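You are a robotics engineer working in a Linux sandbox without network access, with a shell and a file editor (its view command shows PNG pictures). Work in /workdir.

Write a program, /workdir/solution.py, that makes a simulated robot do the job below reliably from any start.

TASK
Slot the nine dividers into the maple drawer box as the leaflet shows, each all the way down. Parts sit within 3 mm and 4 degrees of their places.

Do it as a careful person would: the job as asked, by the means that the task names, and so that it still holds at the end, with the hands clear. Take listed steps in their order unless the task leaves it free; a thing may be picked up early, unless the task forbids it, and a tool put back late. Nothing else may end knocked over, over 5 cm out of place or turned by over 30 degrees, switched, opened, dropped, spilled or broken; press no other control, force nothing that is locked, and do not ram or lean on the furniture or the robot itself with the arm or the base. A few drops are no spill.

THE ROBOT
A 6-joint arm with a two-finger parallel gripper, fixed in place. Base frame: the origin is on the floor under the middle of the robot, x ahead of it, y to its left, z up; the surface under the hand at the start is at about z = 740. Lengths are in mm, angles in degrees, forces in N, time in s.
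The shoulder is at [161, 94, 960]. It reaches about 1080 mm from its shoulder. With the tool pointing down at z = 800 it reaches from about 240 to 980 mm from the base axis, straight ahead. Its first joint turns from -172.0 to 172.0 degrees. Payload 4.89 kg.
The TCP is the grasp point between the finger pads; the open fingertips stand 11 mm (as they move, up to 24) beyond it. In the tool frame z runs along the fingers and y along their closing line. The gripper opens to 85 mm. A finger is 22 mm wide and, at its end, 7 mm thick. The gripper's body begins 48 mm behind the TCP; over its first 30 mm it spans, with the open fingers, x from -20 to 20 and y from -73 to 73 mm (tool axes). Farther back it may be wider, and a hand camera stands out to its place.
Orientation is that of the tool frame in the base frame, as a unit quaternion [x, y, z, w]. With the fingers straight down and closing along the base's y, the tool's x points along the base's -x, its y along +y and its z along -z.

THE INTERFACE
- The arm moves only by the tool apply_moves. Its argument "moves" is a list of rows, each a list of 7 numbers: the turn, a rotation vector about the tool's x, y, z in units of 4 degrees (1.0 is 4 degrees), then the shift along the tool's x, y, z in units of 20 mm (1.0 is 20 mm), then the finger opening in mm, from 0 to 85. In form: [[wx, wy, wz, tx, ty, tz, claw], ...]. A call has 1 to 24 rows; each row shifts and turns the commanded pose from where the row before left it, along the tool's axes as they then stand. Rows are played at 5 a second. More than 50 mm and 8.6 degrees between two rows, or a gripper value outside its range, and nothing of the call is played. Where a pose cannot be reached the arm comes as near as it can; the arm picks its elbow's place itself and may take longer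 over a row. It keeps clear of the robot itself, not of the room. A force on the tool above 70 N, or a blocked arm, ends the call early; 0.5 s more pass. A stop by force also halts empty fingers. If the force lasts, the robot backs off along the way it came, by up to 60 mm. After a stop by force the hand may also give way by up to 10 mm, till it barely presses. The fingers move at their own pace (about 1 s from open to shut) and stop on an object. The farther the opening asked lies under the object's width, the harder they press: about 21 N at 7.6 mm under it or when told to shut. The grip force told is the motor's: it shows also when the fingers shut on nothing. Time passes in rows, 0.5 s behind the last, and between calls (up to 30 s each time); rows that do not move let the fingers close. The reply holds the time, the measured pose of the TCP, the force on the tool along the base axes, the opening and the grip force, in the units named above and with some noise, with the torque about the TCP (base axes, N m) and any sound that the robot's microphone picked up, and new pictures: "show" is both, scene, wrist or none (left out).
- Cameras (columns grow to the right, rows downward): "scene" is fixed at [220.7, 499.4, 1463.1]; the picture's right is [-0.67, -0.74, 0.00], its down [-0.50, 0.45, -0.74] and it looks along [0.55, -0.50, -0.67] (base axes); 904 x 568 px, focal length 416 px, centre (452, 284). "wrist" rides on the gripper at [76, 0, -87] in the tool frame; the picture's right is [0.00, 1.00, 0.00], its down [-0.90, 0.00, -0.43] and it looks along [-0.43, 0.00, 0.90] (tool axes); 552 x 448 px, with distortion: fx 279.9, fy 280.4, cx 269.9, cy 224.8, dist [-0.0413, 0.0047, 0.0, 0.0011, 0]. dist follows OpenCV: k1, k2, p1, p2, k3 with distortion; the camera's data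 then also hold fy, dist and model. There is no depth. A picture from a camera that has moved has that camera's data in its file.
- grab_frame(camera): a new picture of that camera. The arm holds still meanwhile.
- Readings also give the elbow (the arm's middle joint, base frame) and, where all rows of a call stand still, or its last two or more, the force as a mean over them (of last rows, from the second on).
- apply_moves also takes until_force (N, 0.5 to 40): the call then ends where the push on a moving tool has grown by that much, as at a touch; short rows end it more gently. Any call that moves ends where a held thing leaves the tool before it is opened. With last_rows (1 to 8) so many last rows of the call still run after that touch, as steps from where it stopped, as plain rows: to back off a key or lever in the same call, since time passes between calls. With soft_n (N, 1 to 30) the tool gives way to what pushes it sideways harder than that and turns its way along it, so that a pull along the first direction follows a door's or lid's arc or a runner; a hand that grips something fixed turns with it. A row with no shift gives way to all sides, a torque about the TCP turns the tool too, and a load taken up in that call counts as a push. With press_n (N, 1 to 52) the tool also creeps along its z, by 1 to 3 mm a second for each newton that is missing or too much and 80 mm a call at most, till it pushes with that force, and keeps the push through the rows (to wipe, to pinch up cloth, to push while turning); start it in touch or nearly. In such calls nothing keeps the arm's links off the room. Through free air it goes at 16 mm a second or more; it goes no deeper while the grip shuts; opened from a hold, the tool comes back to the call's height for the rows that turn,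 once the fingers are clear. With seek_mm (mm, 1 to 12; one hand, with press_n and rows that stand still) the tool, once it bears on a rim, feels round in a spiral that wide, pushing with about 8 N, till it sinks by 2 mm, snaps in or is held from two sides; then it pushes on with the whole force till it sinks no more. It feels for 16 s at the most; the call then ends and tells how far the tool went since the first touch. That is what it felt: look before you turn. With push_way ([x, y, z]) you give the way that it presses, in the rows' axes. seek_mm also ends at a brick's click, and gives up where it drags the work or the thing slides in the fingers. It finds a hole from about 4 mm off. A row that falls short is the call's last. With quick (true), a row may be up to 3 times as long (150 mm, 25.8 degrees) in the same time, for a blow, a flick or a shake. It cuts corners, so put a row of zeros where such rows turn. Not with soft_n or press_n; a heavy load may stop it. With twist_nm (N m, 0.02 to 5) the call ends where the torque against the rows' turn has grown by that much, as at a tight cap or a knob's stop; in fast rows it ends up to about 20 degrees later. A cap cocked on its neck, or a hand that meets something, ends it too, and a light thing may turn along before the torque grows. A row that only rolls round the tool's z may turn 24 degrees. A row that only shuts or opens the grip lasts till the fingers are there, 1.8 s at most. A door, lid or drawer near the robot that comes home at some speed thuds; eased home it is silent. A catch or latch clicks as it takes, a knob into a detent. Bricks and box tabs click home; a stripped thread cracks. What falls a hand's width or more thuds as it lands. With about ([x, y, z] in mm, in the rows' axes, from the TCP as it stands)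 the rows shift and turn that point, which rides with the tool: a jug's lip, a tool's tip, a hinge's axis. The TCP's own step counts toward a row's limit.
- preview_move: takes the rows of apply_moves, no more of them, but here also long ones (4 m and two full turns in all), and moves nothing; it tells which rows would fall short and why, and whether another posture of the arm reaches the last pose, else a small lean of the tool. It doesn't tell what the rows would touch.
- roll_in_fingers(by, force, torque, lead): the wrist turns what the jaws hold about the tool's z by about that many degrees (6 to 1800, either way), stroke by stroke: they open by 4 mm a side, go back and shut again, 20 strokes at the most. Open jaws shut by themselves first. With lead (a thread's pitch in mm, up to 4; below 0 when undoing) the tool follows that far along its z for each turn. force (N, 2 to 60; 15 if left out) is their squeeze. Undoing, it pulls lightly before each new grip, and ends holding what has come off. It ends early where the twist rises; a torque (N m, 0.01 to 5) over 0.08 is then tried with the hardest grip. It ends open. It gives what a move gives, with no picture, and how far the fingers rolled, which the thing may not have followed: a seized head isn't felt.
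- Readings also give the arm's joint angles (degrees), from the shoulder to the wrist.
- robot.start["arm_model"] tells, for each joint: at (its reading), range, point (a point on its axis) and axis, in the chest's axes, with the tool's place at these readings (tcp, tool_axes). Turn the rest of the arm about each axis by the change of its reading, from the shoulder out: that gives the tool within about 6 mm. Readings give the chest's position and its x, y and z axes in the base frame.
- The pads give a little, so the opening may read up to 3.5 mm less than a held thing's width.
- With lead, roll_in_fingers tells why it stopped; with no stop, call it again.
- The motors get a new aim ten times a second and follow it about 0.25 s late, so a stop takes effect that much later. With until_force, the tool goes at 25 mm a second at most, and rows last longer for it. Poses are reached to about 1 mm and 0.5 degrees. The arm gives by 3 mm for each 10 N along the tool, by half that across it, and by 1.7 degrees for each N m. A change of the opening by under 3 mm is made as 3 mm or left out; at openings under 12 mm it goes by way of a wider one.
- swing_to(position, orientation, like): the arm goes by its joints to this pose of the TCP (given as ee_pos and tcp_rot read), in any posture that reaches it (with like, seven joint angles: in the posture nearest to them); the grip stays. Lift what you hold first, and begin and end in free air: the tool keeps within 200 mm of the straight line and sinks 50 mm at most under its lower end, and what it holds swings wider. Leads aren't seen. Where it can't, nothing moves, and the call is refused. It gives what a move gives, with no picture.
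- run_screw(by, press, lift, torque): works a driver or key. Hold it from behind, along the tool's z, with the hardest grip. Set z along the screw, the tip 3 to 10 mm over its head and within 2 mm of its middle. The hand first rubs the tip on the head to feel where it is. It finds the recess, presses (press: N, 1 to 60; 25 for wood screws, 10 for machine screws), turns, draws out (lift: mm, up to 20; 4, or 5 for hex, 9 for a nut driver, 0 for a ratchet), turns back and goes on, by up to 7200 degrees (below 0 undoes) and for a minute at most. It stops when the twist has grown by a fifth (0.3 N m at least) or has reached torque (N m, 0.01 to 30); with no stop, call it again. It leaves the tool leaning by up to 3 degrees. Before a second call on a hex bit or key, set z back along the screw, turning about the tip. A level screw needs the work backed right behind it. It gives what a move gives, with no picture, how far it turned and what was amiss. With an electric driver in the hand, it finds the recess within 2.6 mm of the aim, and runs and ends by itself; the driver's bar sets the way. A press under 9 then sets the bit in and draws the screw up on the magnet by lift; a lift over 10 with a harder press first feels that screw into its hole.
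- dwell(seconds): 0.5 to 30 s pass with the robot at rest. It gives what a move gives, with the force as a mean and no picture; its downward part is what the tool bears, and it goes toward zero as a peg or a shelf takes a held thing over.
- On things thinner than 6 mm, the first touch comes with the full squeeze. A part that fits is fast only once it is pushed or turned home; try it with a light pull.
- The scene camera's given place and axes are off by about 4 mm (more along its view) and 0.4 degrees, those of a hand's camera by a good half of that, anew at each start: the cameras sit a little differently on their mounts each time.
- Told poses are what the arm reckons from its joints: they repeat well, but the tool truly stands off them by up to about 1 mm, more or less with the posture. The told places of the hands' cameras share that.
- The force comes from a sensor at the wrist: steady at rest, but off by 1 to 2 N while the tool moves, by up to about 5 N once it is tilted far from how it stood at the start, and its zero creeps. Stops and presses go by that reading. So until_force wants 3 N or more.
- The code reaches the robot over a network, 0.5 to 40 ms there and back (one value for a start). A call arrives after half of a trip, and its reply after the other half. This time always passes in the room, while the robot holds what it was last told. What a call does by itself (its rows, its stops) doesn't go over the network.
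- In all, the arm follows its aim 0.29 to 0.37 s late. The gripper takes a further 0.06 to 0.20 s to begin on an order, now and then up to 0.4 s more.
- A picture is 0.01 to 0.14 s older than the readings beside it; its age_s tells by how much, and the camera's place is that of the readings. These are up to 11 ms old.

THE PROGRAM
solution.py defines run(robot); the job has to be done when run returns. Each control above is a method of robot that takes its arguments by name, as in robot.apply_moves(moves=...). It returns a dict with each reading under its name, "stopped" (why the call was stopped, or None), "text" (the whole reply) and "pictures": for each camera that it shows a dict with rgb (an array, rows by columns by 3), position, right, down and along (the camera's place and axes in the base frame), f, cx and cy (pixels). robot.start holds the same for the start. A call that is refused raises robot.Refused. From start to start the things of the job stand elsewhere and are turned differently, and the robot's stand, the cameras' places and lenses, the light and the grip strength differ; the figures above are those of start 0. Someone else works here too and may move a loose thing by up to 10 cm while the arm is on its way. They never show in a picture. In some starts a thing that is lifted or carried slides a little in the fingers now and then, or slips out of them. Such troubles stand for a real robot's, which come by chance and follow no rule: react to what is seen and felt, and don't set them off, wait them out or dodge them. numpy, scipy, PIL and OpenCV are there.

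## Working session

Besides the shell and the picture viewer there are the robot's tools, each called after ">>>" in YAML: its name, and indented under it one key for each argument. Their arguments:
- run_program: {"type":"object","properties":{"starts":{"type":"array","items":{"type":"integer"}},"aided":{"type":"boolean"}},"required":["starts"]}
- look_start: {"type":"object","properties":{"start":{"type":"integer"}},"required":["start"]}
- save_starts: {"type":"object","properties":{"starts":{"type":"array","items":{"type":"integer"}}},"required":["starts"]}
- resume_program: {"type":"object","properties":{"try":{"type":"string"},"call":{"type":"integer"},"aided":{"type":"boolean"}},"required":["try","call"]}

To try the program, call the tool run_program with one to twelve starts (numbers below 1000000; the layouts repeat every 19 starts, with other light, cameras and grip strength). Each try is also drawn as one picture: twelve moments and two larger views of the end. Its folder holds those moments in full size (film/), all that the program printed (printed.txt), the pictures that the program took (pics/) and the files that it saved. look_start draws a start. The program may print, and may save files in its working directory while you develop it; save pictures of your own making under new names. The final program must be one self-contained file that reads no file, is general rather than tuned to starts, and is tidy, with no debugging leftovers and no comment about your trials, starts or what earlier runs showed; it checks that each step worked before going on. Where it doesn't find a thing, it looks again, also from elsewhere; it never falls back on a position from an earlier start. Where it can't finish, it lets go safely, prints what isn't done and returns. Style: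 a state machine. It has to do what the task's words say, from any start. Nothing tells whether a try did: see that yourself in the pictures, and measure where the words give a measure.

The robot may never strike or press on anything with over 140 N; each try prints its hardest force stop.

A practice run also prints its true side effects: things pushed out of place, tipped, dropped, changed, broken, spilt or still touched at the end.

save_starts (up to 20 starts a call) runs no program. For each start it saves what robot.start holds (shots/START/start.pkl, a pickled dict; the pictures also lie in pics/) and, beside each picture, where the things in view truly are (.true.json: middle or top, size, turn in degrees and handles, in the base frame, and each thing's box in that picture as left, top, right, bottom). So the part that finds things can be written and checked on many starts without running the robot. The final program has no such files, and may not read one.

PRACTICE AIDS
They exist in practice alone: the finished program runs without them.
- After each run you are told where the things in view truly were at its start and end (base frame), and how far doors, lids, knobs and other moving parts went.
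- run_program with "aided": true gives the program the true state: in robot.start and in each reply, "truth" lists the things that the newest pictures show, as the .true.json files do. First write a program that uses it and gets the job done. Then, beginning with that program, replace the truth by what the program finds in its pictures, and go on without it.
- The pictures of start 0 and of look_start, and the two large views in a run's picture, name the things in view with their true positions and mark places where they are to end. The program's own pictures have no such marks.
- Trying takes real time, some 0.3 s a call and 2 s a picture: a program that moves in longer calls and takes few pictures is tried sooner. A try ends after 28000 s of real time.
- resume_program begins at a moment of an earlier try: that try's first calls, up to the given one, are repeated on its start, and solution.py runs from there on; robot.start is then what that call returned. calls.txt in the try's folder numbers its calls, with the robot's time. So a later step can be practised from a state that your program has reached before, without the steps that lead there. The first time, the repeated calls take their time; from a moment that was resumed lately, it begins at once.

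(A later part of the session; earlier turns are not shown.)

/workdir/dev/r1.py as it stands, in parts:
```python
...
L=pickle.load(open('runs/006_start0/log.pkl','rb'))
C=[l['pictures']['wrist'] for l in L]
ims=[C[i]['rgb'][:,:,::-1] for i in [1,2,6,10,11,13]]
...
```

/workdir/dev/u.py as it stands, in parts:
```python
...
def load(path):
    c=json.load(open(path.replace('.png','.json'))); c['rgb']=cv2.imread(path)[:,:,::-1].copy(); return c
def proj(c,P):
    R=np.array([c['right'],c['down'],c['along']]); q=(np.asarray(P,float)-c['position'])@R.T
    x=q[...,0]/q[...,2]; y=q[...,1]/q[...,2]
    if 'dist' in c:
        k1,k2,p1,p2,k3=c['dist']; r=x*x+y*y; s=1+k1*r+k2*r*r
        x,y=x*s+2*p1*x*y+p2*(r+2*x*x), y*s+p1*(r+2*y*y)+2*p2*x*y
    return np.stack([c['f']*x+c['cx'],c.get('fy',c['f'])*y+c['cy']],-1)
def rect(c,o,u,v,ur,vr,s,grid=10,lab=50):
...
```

```bash
cd /workdir
cat > dev/geo.py <<'EOF'
import sys; sys.path.insert(0,'dev')
from u import *
from scipy.ndimage import map_coordinates
from scipy.optimize import least_squares
def cam(c,m,fs=0):
    R=np.array([c['right'],c['down'],c['along']]); U,_,V=np.linalg.svd(R); R=U@V
    d=dict(c); R2=Ro.from_rotvec(np.radians(m[3:6])).as_matrix()@R
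    d['position']=np.array(c['position'])+R.T@m[:3]; d['right'],d['down'],d['along']=R2
    d['f']=c['f']*(1+fs); d['fy']=c['fy']*(1+fs)
    return d
names=['hu','hv','wall','gw','floor','n0','n1','n2','n3','f0','f1','f2','f3','e0','e1','pin','pout','pw','ptop']
G0=np.array([122,220,12,3.6,12,145,60,-30,-111,145,12,-70,-145,-42,42,232,250,148,98.])
def segs(g):
    hu,hv,w,gw,fl=g[:5]; S=[]
    Z=np.array([0,0,1.])
    for s in (-1,1):
        S.append(([s*hu,-hv+5,72],[s*hu,hv-5,72],[-s,0,0],'rim')); S.append(([-hu+5,s*hv,72],[hu-5,s*hv,72],[0,-s,0],'rim'))
        S.append(([s*hu,-hv+5,fl],[s*hu,hv-5,fl],[-s,0,0],'floor')); S.append(([-hu+5,s*hv,fl],[hu-5,s*hv,fl],[0,-s,0],'floor'))
        S.append(([s*(hu+w),-hv,72],[s*(hu+w),hv,72],[0,0,1],'out'))
        for y in (g[5:9] if s<0 else g[9:13]):
            for e in (-1,1): S.append(([s*hu,y+e*gw,20],[s*hu,y+e*gw,64],[-s,0,0],'g'))
        for x in g[13:15]:
            for e in (-1,1): S.append(([x+e*gw,s*hv,20],[x+e*gw,s*hv,64],[0,-s,0],'g'))
        S.append(([s*g[17],-g[15]-3,g[18]],[s*g[17],-g[16]+3,g[18]],[0,0,1],'p'))
    S.append(([-hu,hv+w,72],[hu,hv+w,72],[0,0,1],'out'))
    S.append(([-140,-g[15],g[18]],[140,-g[15],g[18]],[0,0,1],'p'));S.append(([-140,-g[16],g[18]],[140,-g[16],g[18]],[0,0,1],'p'))
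    return S
N=[max(2,int(np.linalg.norm(np.subtract(a,b))/5)) for a,b,_,_ in segs(G0)]
def pts(g):
    P=[];T=[];Nn=[];K=[]
    for (a,b,n,k),c in zip(segs(g),N):
        P.append(np.linspace(a,b,c)); t=np.subtract(b,a)/np.linalg.norm(np.subtract(b,a)); T+=[t]*c; Nn+=[n]*c; K+=[k]*c
    return np.vstack(P),np.array(T),np.array(Nn,float),np.array(K)
def world(P,b): return Ro.from_euler('z',b[3],degrees=True).apply(P)+b[:3]
def gmask(c):
    g=cv2.GaussianBlur(c['rgb'],(0,0),1.5).astype(int); m=((g.max(2)<70)&(g[...,0]-g[...,2]<18)).astype(np.uint8); m[:240]=0
    m=cv2.morphologyEx(m,cv2.MORPH_CLOSE,np.ones((25,25)))
    return cv2.dilate(m,np.ones((21,21)))>0
def measure(c,cc,b,g,rng):
    P,T,Nn,K=pts(g); W=world(P,b); uv=proj(cc,W); t=proj(cc,world(P+T,b))-uv; t/=np.linalg.norm(t,axis=1)[:,None]; n=np.stack([-t[:,1],t[:,0]],1)
    o=Ro.from_euler('z',-b[3],degrees=True).apply(cc['position']-b[:3]); d=o-P; d/=np.linalg.norm(d,axis=1)[:,None]
    ok=((d*Nn).sum(1)>0.2)&(uv>8).all(1)&(uv<[544,440]).all(1)&((W-cc['position'])@cc['along']>0.5*np.linalg.norm(W-cc['position'],axis=1))
    top=P+d*((72-P[:,2])/d[:,2])[:,None]; ok&=(P[:,2]>71)|((abs(top[:,0])<121)&(abs(top[:,1])<219))
    top=P+d*((98-P[:,2])/d[:,2])[:,None]; ok&=(P[:,2]>90)|(top[:,1]>-229)
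    ok[ok]&=~c['m'][uv[ok,1].astype(int),uv[ok,0].astype(int)]
    i=np.where(ok)[0]; s=np.arange(-rng,rng+.01,.25)
    q=uv[i,None]+s[:,None]*n[i,None]
    smp=lambda im,q:cv2.remap(im,q[...,0].astype('f4'),q[...,1].astype('f4'),cv2.INTER_CUBIC)
    gr=smp(c['gx'],q)*n[i,None,0,None]+smp(c['gy'],q)*n[i,None,1,None]
    mag=np.linalg.norm(gr,axis=2); j=np.argmax(mag[:,1:-1]*np.exp(-.5*(s[1:-1]/rng)**2)*((mag[:,1:-1]>=mag[:,2:])&(mag[:,1:-1]>=mag[:,:-2])),1)+1
    r=np.arange(len(i)); a,m,e=mag[r,j-1],mag[r,j],mag[r,j+1]
    off=s[j]+.25*np.clip(.5*(a-e)/np.minimum(a-2*m+e,-1e-6),-1,1); good=(m>4)&(j>1)
    return i[good],(uv[i]+off[:,None]*n[i])[good],n[i][good]
def prep(c):
    f=cv2.GaussianBlur(c['rgb'].astype('f4'),(0,0),0.7); c['gx']=cv2.Sobel(f,-1,1,0)/8; c['gy']=cv2.Sobel(f,-1,0,1)/8; c['m']=gmask(c); return c
if __name__=='__main__':
    L=pickle.load(open('runs/005_start0/log.pkl','rb')); C=[prep(l['pictures']['wrist']) for l in L]
    nv=len(C); x=np.r_[735,110,740,0,np.zeros(6),0,G0,np.zeros(6*nv)]; ng=len(G0)
    for it,rng in enumerate([6,4,3,2,2]):
        un=lambda x,k:cam(C[k],x[4:10]+x[11+ng+6*k:17+ng+6*k],x[10])
        M=[measure(C[k],un(x,k),x[:4],x[11:11+ng],rng) for k in range(nv)]
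        def res(x):
            W=world(pts(x[11:11+ng])[0],x[:4])
            r=[((proj(un(x,k),W[i])-q)*n).sum(1) for k,(i,q,n) in enumerate(M)]
            r=np.concatenate(r); r=np.sign(r)*np.sqrt(np.log1p((r/.4)**2))*.4/.5
            return np.r_[r,(x[11:11+ng]-G0)/(3 if it>1 else .01),(x[11+ng:].reshape(-1,6)/[.2,.2,.2,.05,.05,.05]).ravel(),x[10]/.002,(x[2]-740)/.3]
        x=least_squares(res,x,max_nfev=6).x
        print(x[:11],x[10]*100,np.sqrt(np.mean(res(x)**2))*.5)
    print(dict(zip(names,x[11:11+ng].round(2).tolist())))
    print(x[11+ng:].reshape(-1,6).std(0))
    K=pts(G0)[3]; W=world(pts(x[11:11+ng])[0],x[:4])
    for kk in set(K):
        r=np.concatenate([((proj(un(x,k),W[i])-q)*n).sum(1)[K[i]==kk] for k,(i,q,n) in enumerate(M)]); print(kk,len(r),np.median(abs(r)))
EOF
time python3 dev/geo.py
```

```text
[734.32 110.09 739.99  -0.    -0.23   1.74  -1.88  -0.24  -0.04   0.06  -0.  ] -0.3302353483732322 0.36322545224297886
[734.31 110.16 740.    -0.02  -0.2    1.67  -2.1   -0.23  -0.03   0.04  -0.  ] -0.2676132111033536 0.3219937706989284
[734.4  110.23 739.99  -0.01  -0.18   1.08  -3.29  -0.14  -0.03   0.05   0.  ] 0.1449241149849225 0.2193464234569958
[734.41 110.23 739.99  -0.01  -0.18   1.08  -3.28  -0.14  -0.03   0.05   0.  ] 0.14083611374806315 0.19728384161970305
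[734.41 110.23 739.99  -0.01  -0.18   1.08  -3.28  -0.14  -0.03   0.05   0.  ] 0.14040877526286047 0.1973605167420875
{'hu': 121.77, 'hv': 219.86, 'wall': 13.01, 'gw': 3.46, 'floor': 12.11, 'n0': 144.93, 'n1': 59.98, 'n2': -30.03, 'n3': -112.09, 'f0': 144.97, 'f1': 11.92, 'f2': -70.05, 'f3': -144.96, 'e0': -41.9, 'e1': 42.03, 'pin': 232.89, 'pout': 250.87, 'pw': 147.79, 'ptop': 97.43}
[0.07 0.11 0.14 0.05 0.03 0.02]
rim 1855 0.10801311278165511
out 2095 0.15795714459542118
g 1700 0.12082270087327646
floor 2477 0.10110029518696315
p 867 0.09678947370004938
real	0m18.672s
user	0m24.863s
sys	0m0.364s
```

```bash
cd /workdir
cat > dev/r1.py <<'EOF'
import sys; sys.path.insert(0,'dev')
from u import *
for run in ['008_start0','008_start3','009_start7']:
    L=pickle.load(open(f'runs/{run}/log.pkl','rb')); E=[]
    for l in L:
        c=l['pictures'].get('wrist')
        if not c: continue
        Rc=np.array([c['right'],c['down'],c['along']]).T
        R=Ro.from_quat(l['tcp_rot']).as_matrix()
        a=np.arcsin(.4303); N=np.array([[0,1,0],[-np.cos(a),0,-np.sin(a)],[-np.sin(a),0,np.cos(a)]]).T
        Rt=Rc@N.T
        E.append([*(Rt.T@(c['position']-np.array(l['ee_pos']))),*Ro.from_matrix(R.T@Rt).as_rotvec(degrees=True)])
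    E=np.array(E); print(run,E.mean(0),E.std(0)); print(E[4:12])
ims=[]
for run,tags in [('008_start0',['over','look4']),('009_start6',['over','look0']),('009_start13',['over','lost6']),('009_start10',['over','look7'])]:
    L=pickle.load(open(f'runs/{run}/log.pkl','rb'))
    for t in tags:
        c=[l for l in L if l['tag']==t][0]['pictures']['wrist']
        f=np.log(cv2.GaussianBlur(c['rgb'].astype('f4'),(0,0),.8)+8)
        rg=f[...,0]-f[...,1]; gb=f[...,1]-f[...,2]
        red=rg-.6*gb; red-=np.median(red[:260]); y=gb-np.median(gb[:260])
        g=lambda a,s:cv2.applyColorMap(np.clip(128+a*s,0,255).astype('u1'),cv2.COLORMAP_JET)
        ims.append(cv2.resize(np.hstack([c['rgb'][:,:,::-1],g(red,600),g(y,500)]),None,fx=.55,fy=.55,interpolation=cv2.INTER_AREA))
cv2.imwrite('v/a.png',np.vstack([np.hstack(ims[i:i+2]) for i in range(0,8,2)]))
EOF
python3 dev/r1.py
```

```text
008_start0 [ 75.84   0.04 -87.12   0.01   0.03   0.1 ] [0.25 0.33 0.15 0.04 0.05 0.04]
[[ 75.8   -0.38 -87.23   0.05   0.05   0.09]
 [ 76.1   -0.45 -87.12   0.06   0.05   0.06]
 [ 76.    -0.09 -87.14   0.03   0.05   0.09]
 [ 76.11  -0.15 -87.21   0.02   0.06   0.07]
 [ 76.18  -0.29 -87.04  -0.03   0.04   0.08]
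 [ 76.28  -0.3  -87.24  -0.03   0.04   0.09]
 [ 75.18   0.09 -87.08   0.07  -0.06   0.18]
 [ 75.47   0.23 -86.89   0.05  -0.07   0.18]]
008_start3 [ 75.69   0.05 -87.12   0.04  -0.02   0.03] [0.21 0.23 0.17 0.07 0.06 0.04]
[[ 76.05   0.08 -87.42  -0.02  -0.1    0.04]
 [ 76.08  -0.08 -87.2    0.01  -0.08   0.06]
 [ 75.78   0.21 -87.3    0.    -0.08   0.06]
 [ 75.96  -0.22 -87.23  -0.02  -0.09   0.04]
 [ 75.73  -0.11 -87.04  -0.06  -0.11  -0.  ]
 [ 75.86   0.23 -87.52  -0.03  -0.09   0.02]
 [ 75.39   0.28 -86.8   -0.03   0.08   0.03]
 [ 75.46  -0.15 -86.93  -0.     0.06   0.02]]
009_start7 [ 75.79   0.21 -87.19  -0.01  -0.01  -0.01] [0.22 0.33 0.14 0.05 0.05 0.05]
[[ 76.23  -0.25 -87.23  -0.01   0.06  -0.03]
 [ 76.05  -0.4  -86.96  -0.03   0.02   0.06]
 [ 75.93  -0.12 -86.99  -0.01   0.     0.07]
 [ 76.15  -0.08 -86.96  -0.03   0.02   0.05]
 [ 76.15  -0.05 -87.07  -0.03   0.01  -0.05]
 [ 76.17   0.2  -87.15  -0.05   0.03   0.09]
 [ 75.48   0.11 -87.48   0.07   0.03  -0.05]
 [ 75.36   0.09 -86.99   0.06   0.02  -0.03]]
```

View /workdir/v/a.png

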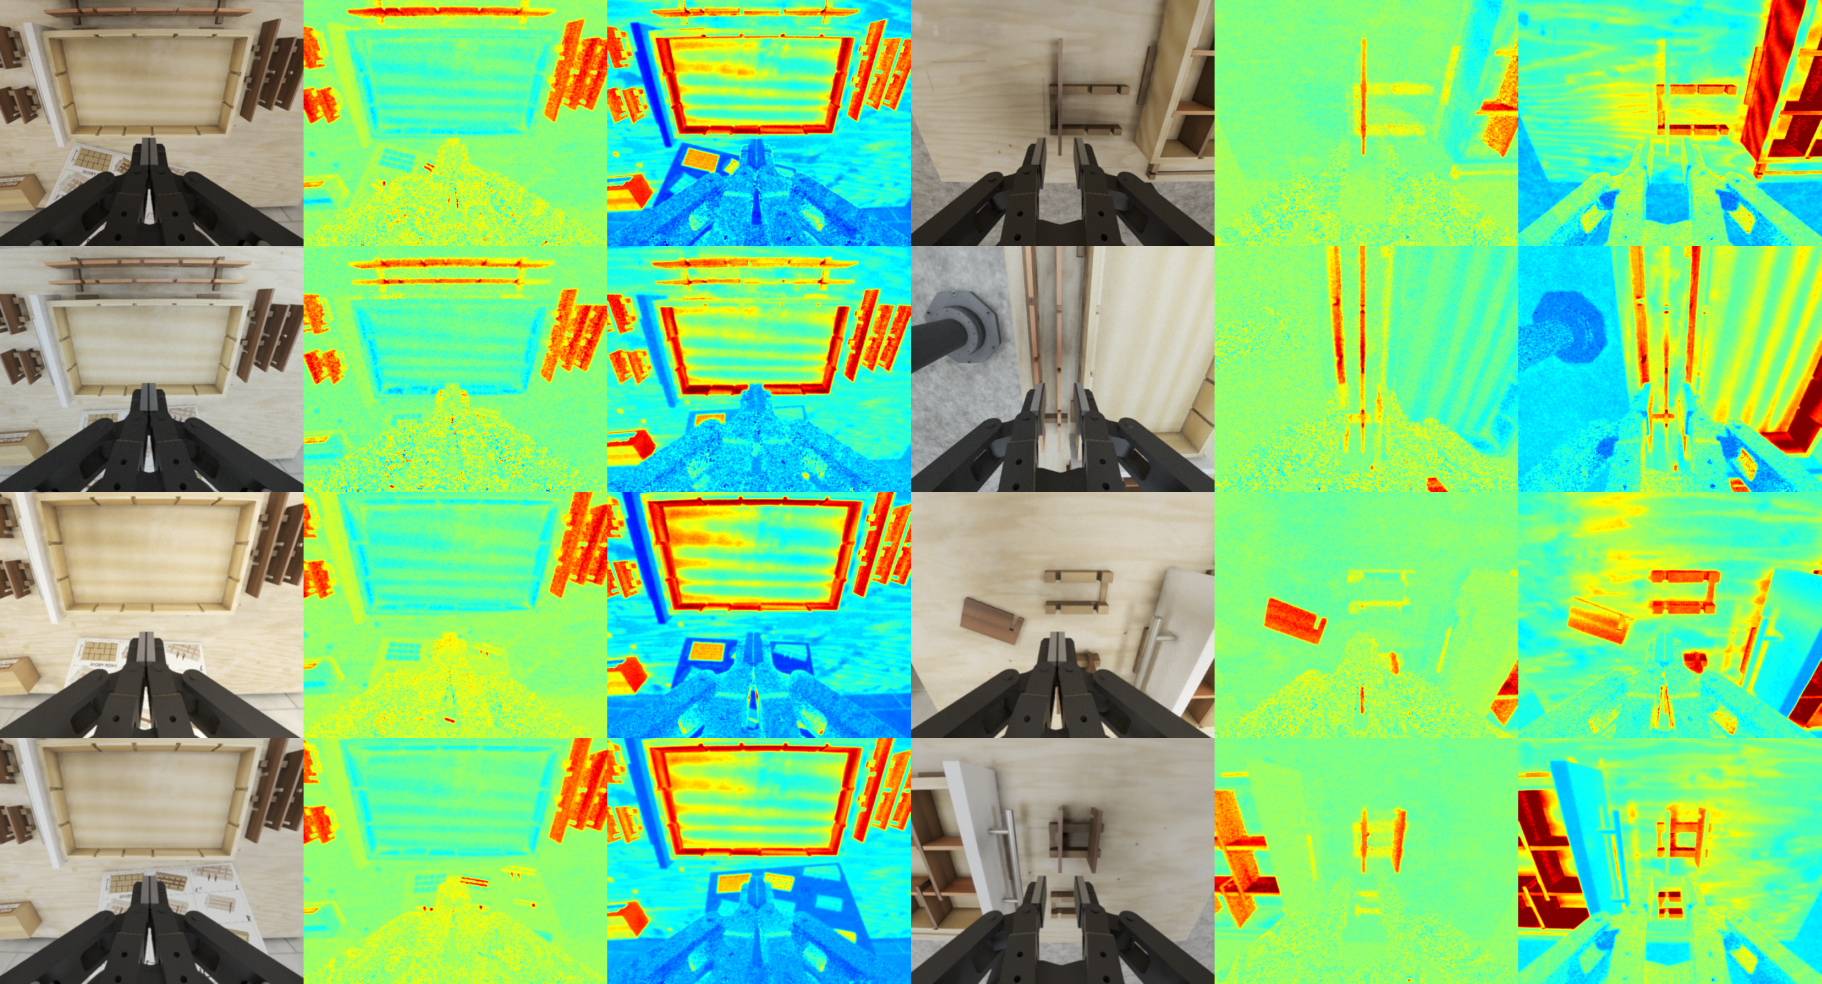

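```bash
cd /workdir; cat > dev/r1.py <<'EOF'
import sys; sys.path.insert(0,'dev')
from u import *
L=pickle.load(open('runs/008_start3/log.pkl','rb'))
get=lambda t:[l for l in L if l['tag']==t][0]['pictures']['wrist']
ims=[get(t)['rgb'][:,:,::-1] for t in ['hover0','hover1','hover4','hover6']]
z=[cv2.resize(get(t)['rgb'][0:300,230:310,::-1],None,fx=2.99,fy=2.987,interpolation=cv2.INTER_CUBIC) for t in ['hover0','hover1','hover6']]
cv2.imwrite('v/a.png',np.hstack([np.vstack([np.hstack(ims[:2]),np.hstack(ims[2:])])]+z))
EOF
python3 dev/r1.py
```

```text
(no output)
```

View /workdir/v/a.png

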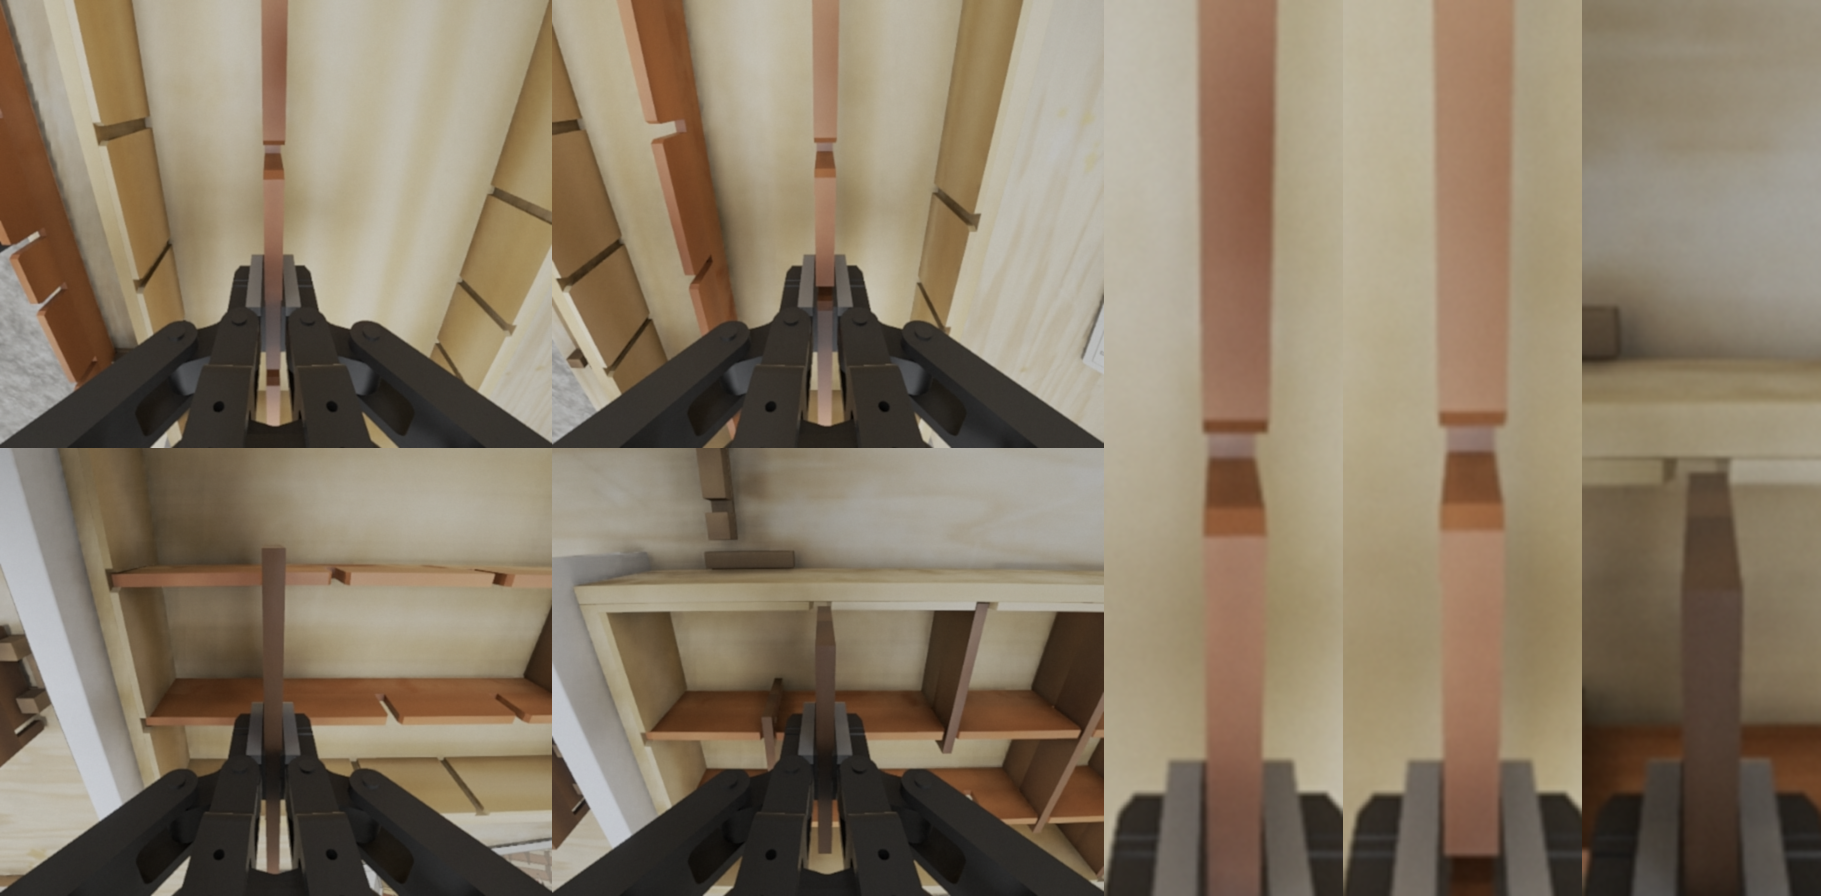

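```bash
cd /workdir; cat > dev/r1.py <<'EOF'
import sys; sys.path.insert(0,'dev')
from u import *
ims=[]
for s,ax in [(6,0),(2,0),(4,1),(0,1)]:
    d=pickle.load(open(f'shots/{s}/start.pkl','rb')); c=d['pictures']['scene']; R=Ro.from_quat(d['tcp_rot']).as_matrix()
    ims.append(rect(c,d['ee_pos'],R[:,0 if s in(2,4) else 0],R[:,2],(-130,130),(-320,40),1.7))
cv2.imwrite('v/a.png',np.hstack(ims))
EOF
python3 dev/r1.py
```

```text
(no output)
```

View /workdir/v/a.png

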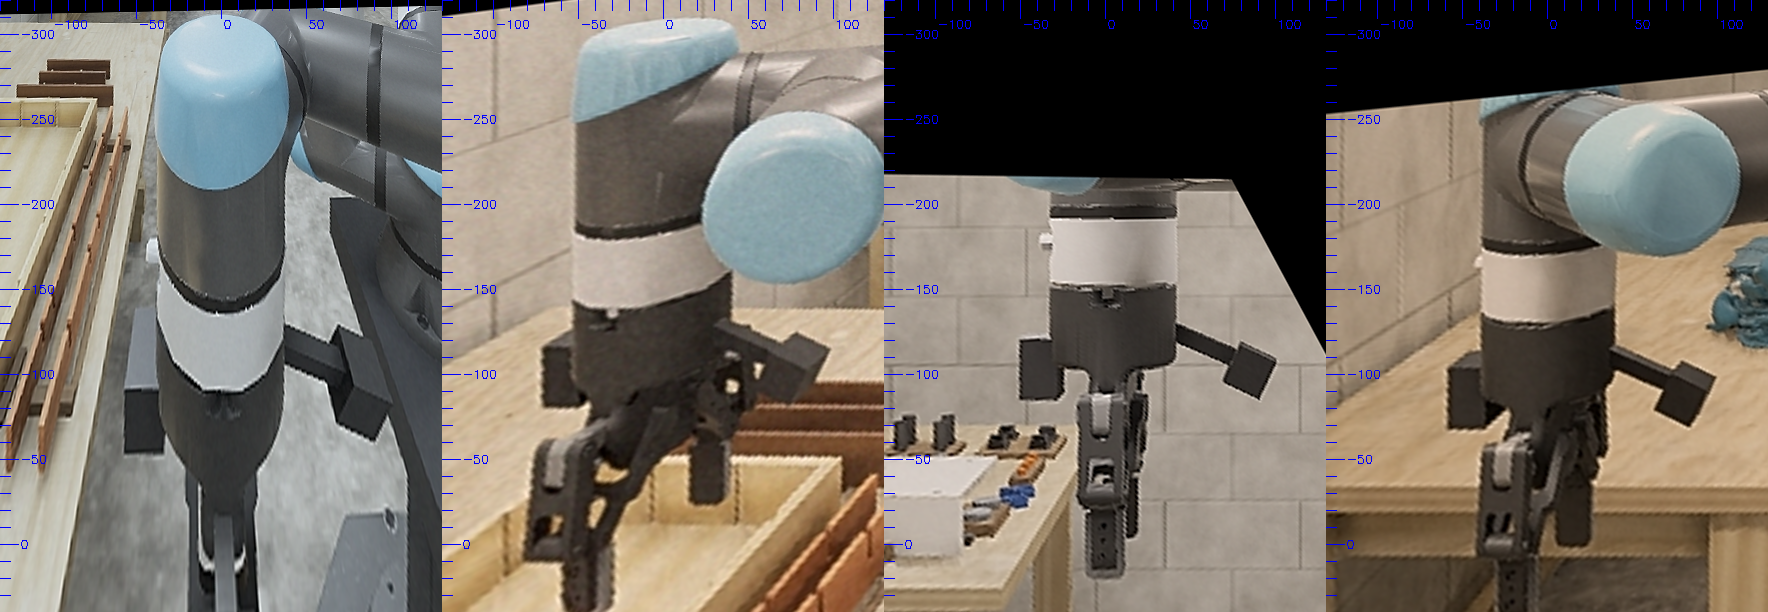

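```bash
cd /workdir && ls -la . dev runs && cat dev/u.py && cat dev/geo.py
```

```text
.:
total 44
drwxr-xr-x  8 agent agent 4096 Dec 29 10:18 .
drwxr-xr-x 22 root  root  4096 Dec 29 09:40 ..
drwxr-xr-x  2 agent agent 4096 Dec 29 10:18 dev
drwxr-xr-x  2 agent agent 4096 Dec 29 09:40 pics
drwxr-xr-x 21 agent agent 4096 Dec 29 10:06 runs
drwxr-xr-x 22 agent agent 4096 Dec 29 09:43 shots
-rw-r--r--  1 agent agent 5398 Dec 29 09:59 solution.py
drwxr-xr-x  3 agent agent 4096 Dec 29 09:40 start0
drwxr-xr-x  2 agent agent 4096 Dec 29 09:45 v

dev:
total 24
drwxr-xr-x 2 agent agent 4096 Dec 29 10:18 .
drwxr-xr-x 8 agent agent 4096 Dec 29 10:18 ..
-rw-r--r-- 1 agent agent 4876 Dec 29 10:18 geo.py
-rw-r--r-- 1 agent agent  353 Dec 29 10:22 r1.py
-rw-r--r-- 1 agent agent 1446 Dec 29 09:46 u.py

runs:
total 84
drwxr-xr-x 21 agent agent 4096 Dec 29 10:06 .
drwxr-xr-x  8 agent agent 4096 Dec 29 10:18 ..
drwxr-xr-x  3 agent agent 4096 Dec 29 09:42 002_start1
drwxr-xr-x  4 agent agent 4096 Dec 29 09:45 004_start0
drwxr-xr-x  4 agent agent 4096 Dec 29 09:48 005_start0
drwxr-xr-x  4 agent agent 4096 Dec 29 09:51 006_start0
drwxr-xr-x  4 agent agent 4096 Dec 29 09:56 007_start0
drwxr-xr-x  4 agent agent 4096 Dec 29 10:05 008_start0
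drwxr-xr-x  4 agent agent 4096 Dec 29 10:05 008_start1
drwxr-xr-x  4 agent agent 4096 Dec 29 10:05 008_start2
drwxr-xr-x  4 agent agent 4096 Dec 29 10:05 008_start3
drwxr-xr-x  4 agent agent 4096 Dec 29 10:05 008_start4
drwxr-xr-x  4 agent agent 4096 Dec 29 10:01 008_start8
drwxr-xr-x  4 agent agent 4096 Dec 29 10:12 009_start10
drwxr-xr-x  4 agent agent 4096 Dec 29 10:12 009_start11
drwxr-xr-x  4 agent agent 4096 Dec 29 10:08 009_start12
drwxr-xr-x  4 agent agent 4096 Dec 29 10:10 009_start13
drwxr-xr-x  4 agent agent 4096 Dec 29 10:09 009_start5
drwxr-xr-x  4 agent agent 4096 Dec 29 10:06 009_start6
drwxr-xr-x  4 agent agent 4096 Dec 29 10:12 009_start7
drwxr-xr-x  4 agent agent 4096 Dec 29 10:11 009_start9
import cv2,numpy as np,pickle,json,glob
from scipy.spatial.transform import Rotation as Ro
np.set_printoptions(precision=2,suppress=True,linewidth=160)
def load(path):
    c=json.load(open(path.replace('.png','.json'))); c['rgb']=cv2.imread(path)[:,:,::-1].copy(); return c
def proj(c,P):
    R=np.array([c['right'],c['down'],c['along']]); q=(np.asarray(P,float)-c['position'])@R.T
    x=q[...,0]/q[...,2]; y=q[...,1]/q[...,2]
    if 'dist' in c:
        k1,k2,p1,p2,k3=c['dist']; r=x*x+y*y; s=1+k1*r+k2*r*r
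        x,y=x*s+2*p1*x*y+p2*(r+2*x*x), y*s+p1*(r+2*y*y)+2*p2*x*y
    return np.stack([c['f']*x+c['cx'],c.get('fy',c['f'])*y+c['cy']],-1)
def rect(c,o,u,v,ur,vr,s,grid=10,lab=50):
    U,V=np.meshgrid(np.arange(ur[0],ur[1],1/s),np.arange(vr[0],vr[1],1/s))
    P=np.array(o)+U[...,None]*np.array(u)+V[...,None]*np.array(v)
    m=proj(c,P).astype(np.float32)
    im=cv2.remap(c['rgb'][:,:,::-1].copy(),m[...,0],m[...,1],cv2.INTER_CUBIC)
    if grid:
        for a in range(int(np.ceil(ur[0]/grid))*grid,int(ur[1]),grid):
            x=int(round((a-ur[0])*s)); cv2.line(im,(x,0),(x,10 if a%lab else 18),(255,0,0),1)
            if a%lab==0: cv2.putText(im,str(a),(x+2,28),0,.4,(255,0,0),1)
        for a in range(int(np.ceil(vr[0]/grid))*grid,int(vr[1]),grid):
            y=int(round((a-vr[0])*s)); cv2.line(im,(0,y),(10 if a%lab else 18,y),(255,0,0),1)
            if a%lab==0: cv2.putText(im,str(a),(20,y+4),0,.4,(255,0,0),1)
    return im
import sys; sys.path.insert(0,'dev')
from u import *
from scipy.ndimage import map_coordinates
from scipy.optimize import least_squares
def cam(c,m,fs=0):
    R=np.array([c['right'],c['down'],c['along']]); U,_,V=np.linalg.svd(R); R=U@V
    d=dict(c); R2=Ro.from_rotvec(np.radians(m[3:6])).as_matrix()@R
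    d['position']=np.array(c['position'])+R.T@m[:3]; d['right'],d['down'],d['along']=R2
    d['f']=c['f']*(1+fs); d['fy']=c['fy']*(1+fs)
    return d
names=['hu','hv','wall','gw','floor','n0','n1','n2','n3','f0','f1','f2','f3','e0','e1','pin','pout','pw','ptop']
G0=np.array([122,220,12,3.6,12,145,60,-30,-111,145,12,-70,-145,-42,42,232,250,148,98.])
def segs(g):
    hu,hv,w,gw,fl=g[:5]; S=[]
    Z=np.array([0,0,1.])
    for s in (-1,1):
        S.append(([s*hu,-hv+5,72],[s*hu,hv-5,72],[-s,0,0],'rim')); S.append(([-hu+5,s*hv,72],[hu-5,s*hv,72],[0,-s,0],'rim'))
        S.append(([s*hu,-hv+5,fl],[s*hu,hv-5,fl],[-s,0,0],'floor')); S.append(([-hu+5,s*hv,fl],[hu-5,s*hv,fl],[0,-s,0],'floor'))
        S.append(([s*(hu+w),-hv,72],[s*(hu+w),hv,72],[0,0,1],'out'))
        for y in (g[5:9] if s<0 else g[9:13]):
            for e in (-1,1): S.append(([s*hu,y+e*gw,20],[s*hu,y+e*gw,64],[-s,0,0],'g'))
        for x in g[13:15]:
            for e in (-1,1): S.append(([x+e*gw,s*hv,20],[x+e*gw,s*hv,64],[0,-s,0],'g'))
        S.append(([s*g[17],-g[15]-3,g[18]],[s*g[17],-g[16]+3,g[18]],[0,0,1],'p'))
    S.append(([-hu,hv+w,72],[hu,hv+w,72],[0,0,1],'out'))
    S.append(([-140,-g[15],g[18]],[140,-g[15],g[18]],[0,0,1],'p'));S.append(([-140,-g[16],g[18]],[140,-g[16],g[18]],[0,0,1],'p'))
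    return S
N=[max(2,int(np.linalg.norm(np.subtract(a,b))/5)) for a,b,_,_ in segs(G0)]
def pts(g):
    P=[];T=[];Nn=[];K=[]
    for (a,b,n,k),c in zip(segs(g),N):
        P.append(np.linspace(a,b,c)); t=np.subtract(b,a)/np.linalg.norm(np.subtract(b,a)); T+=[t]*c; Nn+=[n]*c; K+=[k]*c
    return np.vstack(P),np.array(T),np.array(Nn,float),np.array(K)
def world(P,b): return Ro.from_euler('z',b[3],degrees=True).apply(P)+b[:3]
def gmask(c):
    g=cv2.GaussianBlur(c['rgb'],(0,0),1.5).astype(int); m=((g.max(2)<70)&(g[...,0]-g[...,2]<18)).astype(np.uint8); m[:240]=0
    m=cv2.morphologyEx(m,cv2.MORPH_CLOSE,np.ones((25,25)))
    return cv2.dilate(m,np.ones((21,21)))>0
def measure(c,cc,b,g,rng):
    P,T,Nn,K=pts(g); W=world(P,b); uv=proj(cc,W); t=proj(cc,world(P+T,b))-uv; t/=np.linalg.norm(t,axis=1)[:,None]; n=np.stack([-t[:,1],t[:,0]],1)
    o=Ro.from_euler('z',-b[3],degrees=True).apply(cc['position']-b[:3]); d=o-P; d/=np.linalg.norm(d,axis=1)[:,None]
    ok=((d*Nn).sum(1)>0.2)&(uv>8).all(1)&(uv<[544,440]).all(1)&((W-cc['position'])@cc['along']>0.5*np.linalg.norm(W-cc['position'],axis=1))
    top=P+d*((72-P[:,2])/d[:,2])[:,None]; ok&=(P[:,2]>71)|((abs(top[:,0])<121)&(abs(top[:,1])<219))
    top=P+d*((98-P[:,2])/d[:,2])[:,None]; ok&=(P[:,2]>90)|(top[:,1]>-229)
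    ok[ok]&=~c['m'][uv[ok,1].astype(int),uv[ok,0].astype(int)]
    i=np.where(ok)[0]; s=np.arange(-rng,rng+.01,.25)
    q=uv[i,None]+s[:,None]*n[i,None]
    smp=lambda im,q:cv2.remap(im,q[...,0].astype('f4'),q[...,1].astype('f4'),cv2.INTER_CUBIC)
    gr=smp(c['gx'],q)*n[i,None,0,None]+smp(c['gy'],q)*n[i,None,1,None]
    mag=np.linalg.norm(gr,axis=2); j=np.argmax(mag[:,1:-1]*np.exp(-.5*(s[1:-1]/rng)**2)*((mag[:,1:-1]>=mag[:,2:])&(mag[:,1:-1]>=mag[:,:-2])),1)+1
    r=np.arange(len(i)); a,m,e=mag[r,j-1],mag[r,j],mag[r,j+1]
    off=s[j]+.25*np.clip(.5*(a-e)/np.minimum(a-2*m+e,-1e-6),-1,1); good=(m>4)&(j>1)
    return i[good],(uv[i]+off[:,None]*n[i])[good],n[i][good]
def prep(c):
    f=cv2.GaussianBlur(c['rgb'].astype('f4'),(0,0),0.7); c['gx']=cv2.Sobel(f,-1,1,0)/8; c['gy']=cv2.Sobel(f,-1,0,1)/8; c['m']=gmask(c); return c
if __name__=='__main__':
    L=pickle.load(open('runs/005_start0/log.pkl','rb')); C=[prep(l['pictures']['wrist']) for l in L]
    nv=len(C); x=np.r_[735,110,740,0,np.zeros(6),0,G0,np.zeros(6*nv)]; ng=len(G0)
    for it,rng in enumerate([6,4,3,2,2]):
        un=lambda x,k:cam(C[k],x[4:10]+x[11+ng+6*k:17+ng+6*k],x[10])
        M=[measure(C[k],un(x,k),x[:4],x[11:11+ng],rng) for k in range(nv)]
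        def res(x):
            W=world(pts(x[11:11+ng])[0],x[:4])
            r=[((proj(un(x,k),W[i])-q)*n).sum(1) for k,(i,q,n) in enumerate(M)]
            r=np.concatenate(r); r=np.sign(r)*np.sqrt(np.log1p((r/.4)**2))*.4/.5
            return np.r_[r,(x[11:11+ng]-G0)/(3 if it>1 else .01),(x[11+ng:].reshape(-1,6)/[.2,.2,.2,.05,.05,.05]).ravel(),x[10]/.002,(x[2]-740)/.3]
        x=least_squares(res,x,max_nfev=6).x
        print(x[:11],x[10]*100,np.sqrt(np.mean(res(x)**2))*.5)
    print(dict(zip(names,x[11:11+ng].round(2).tolist())))
    print(x[11+ng:].reshape(-1,6).std(0))
    K=pts(G0)[3]; W=world(pts(x[11:11+ng])[0],x[:4])
    for kk in set(K):
        r=np.concatenate([((proj(un(x,k),W[i])-q)*n).sum(1)[K[i]==kk] for k,(i,q,n) in enumerate(M)]); print(kk,len(r),np.median(abs(r)))
```

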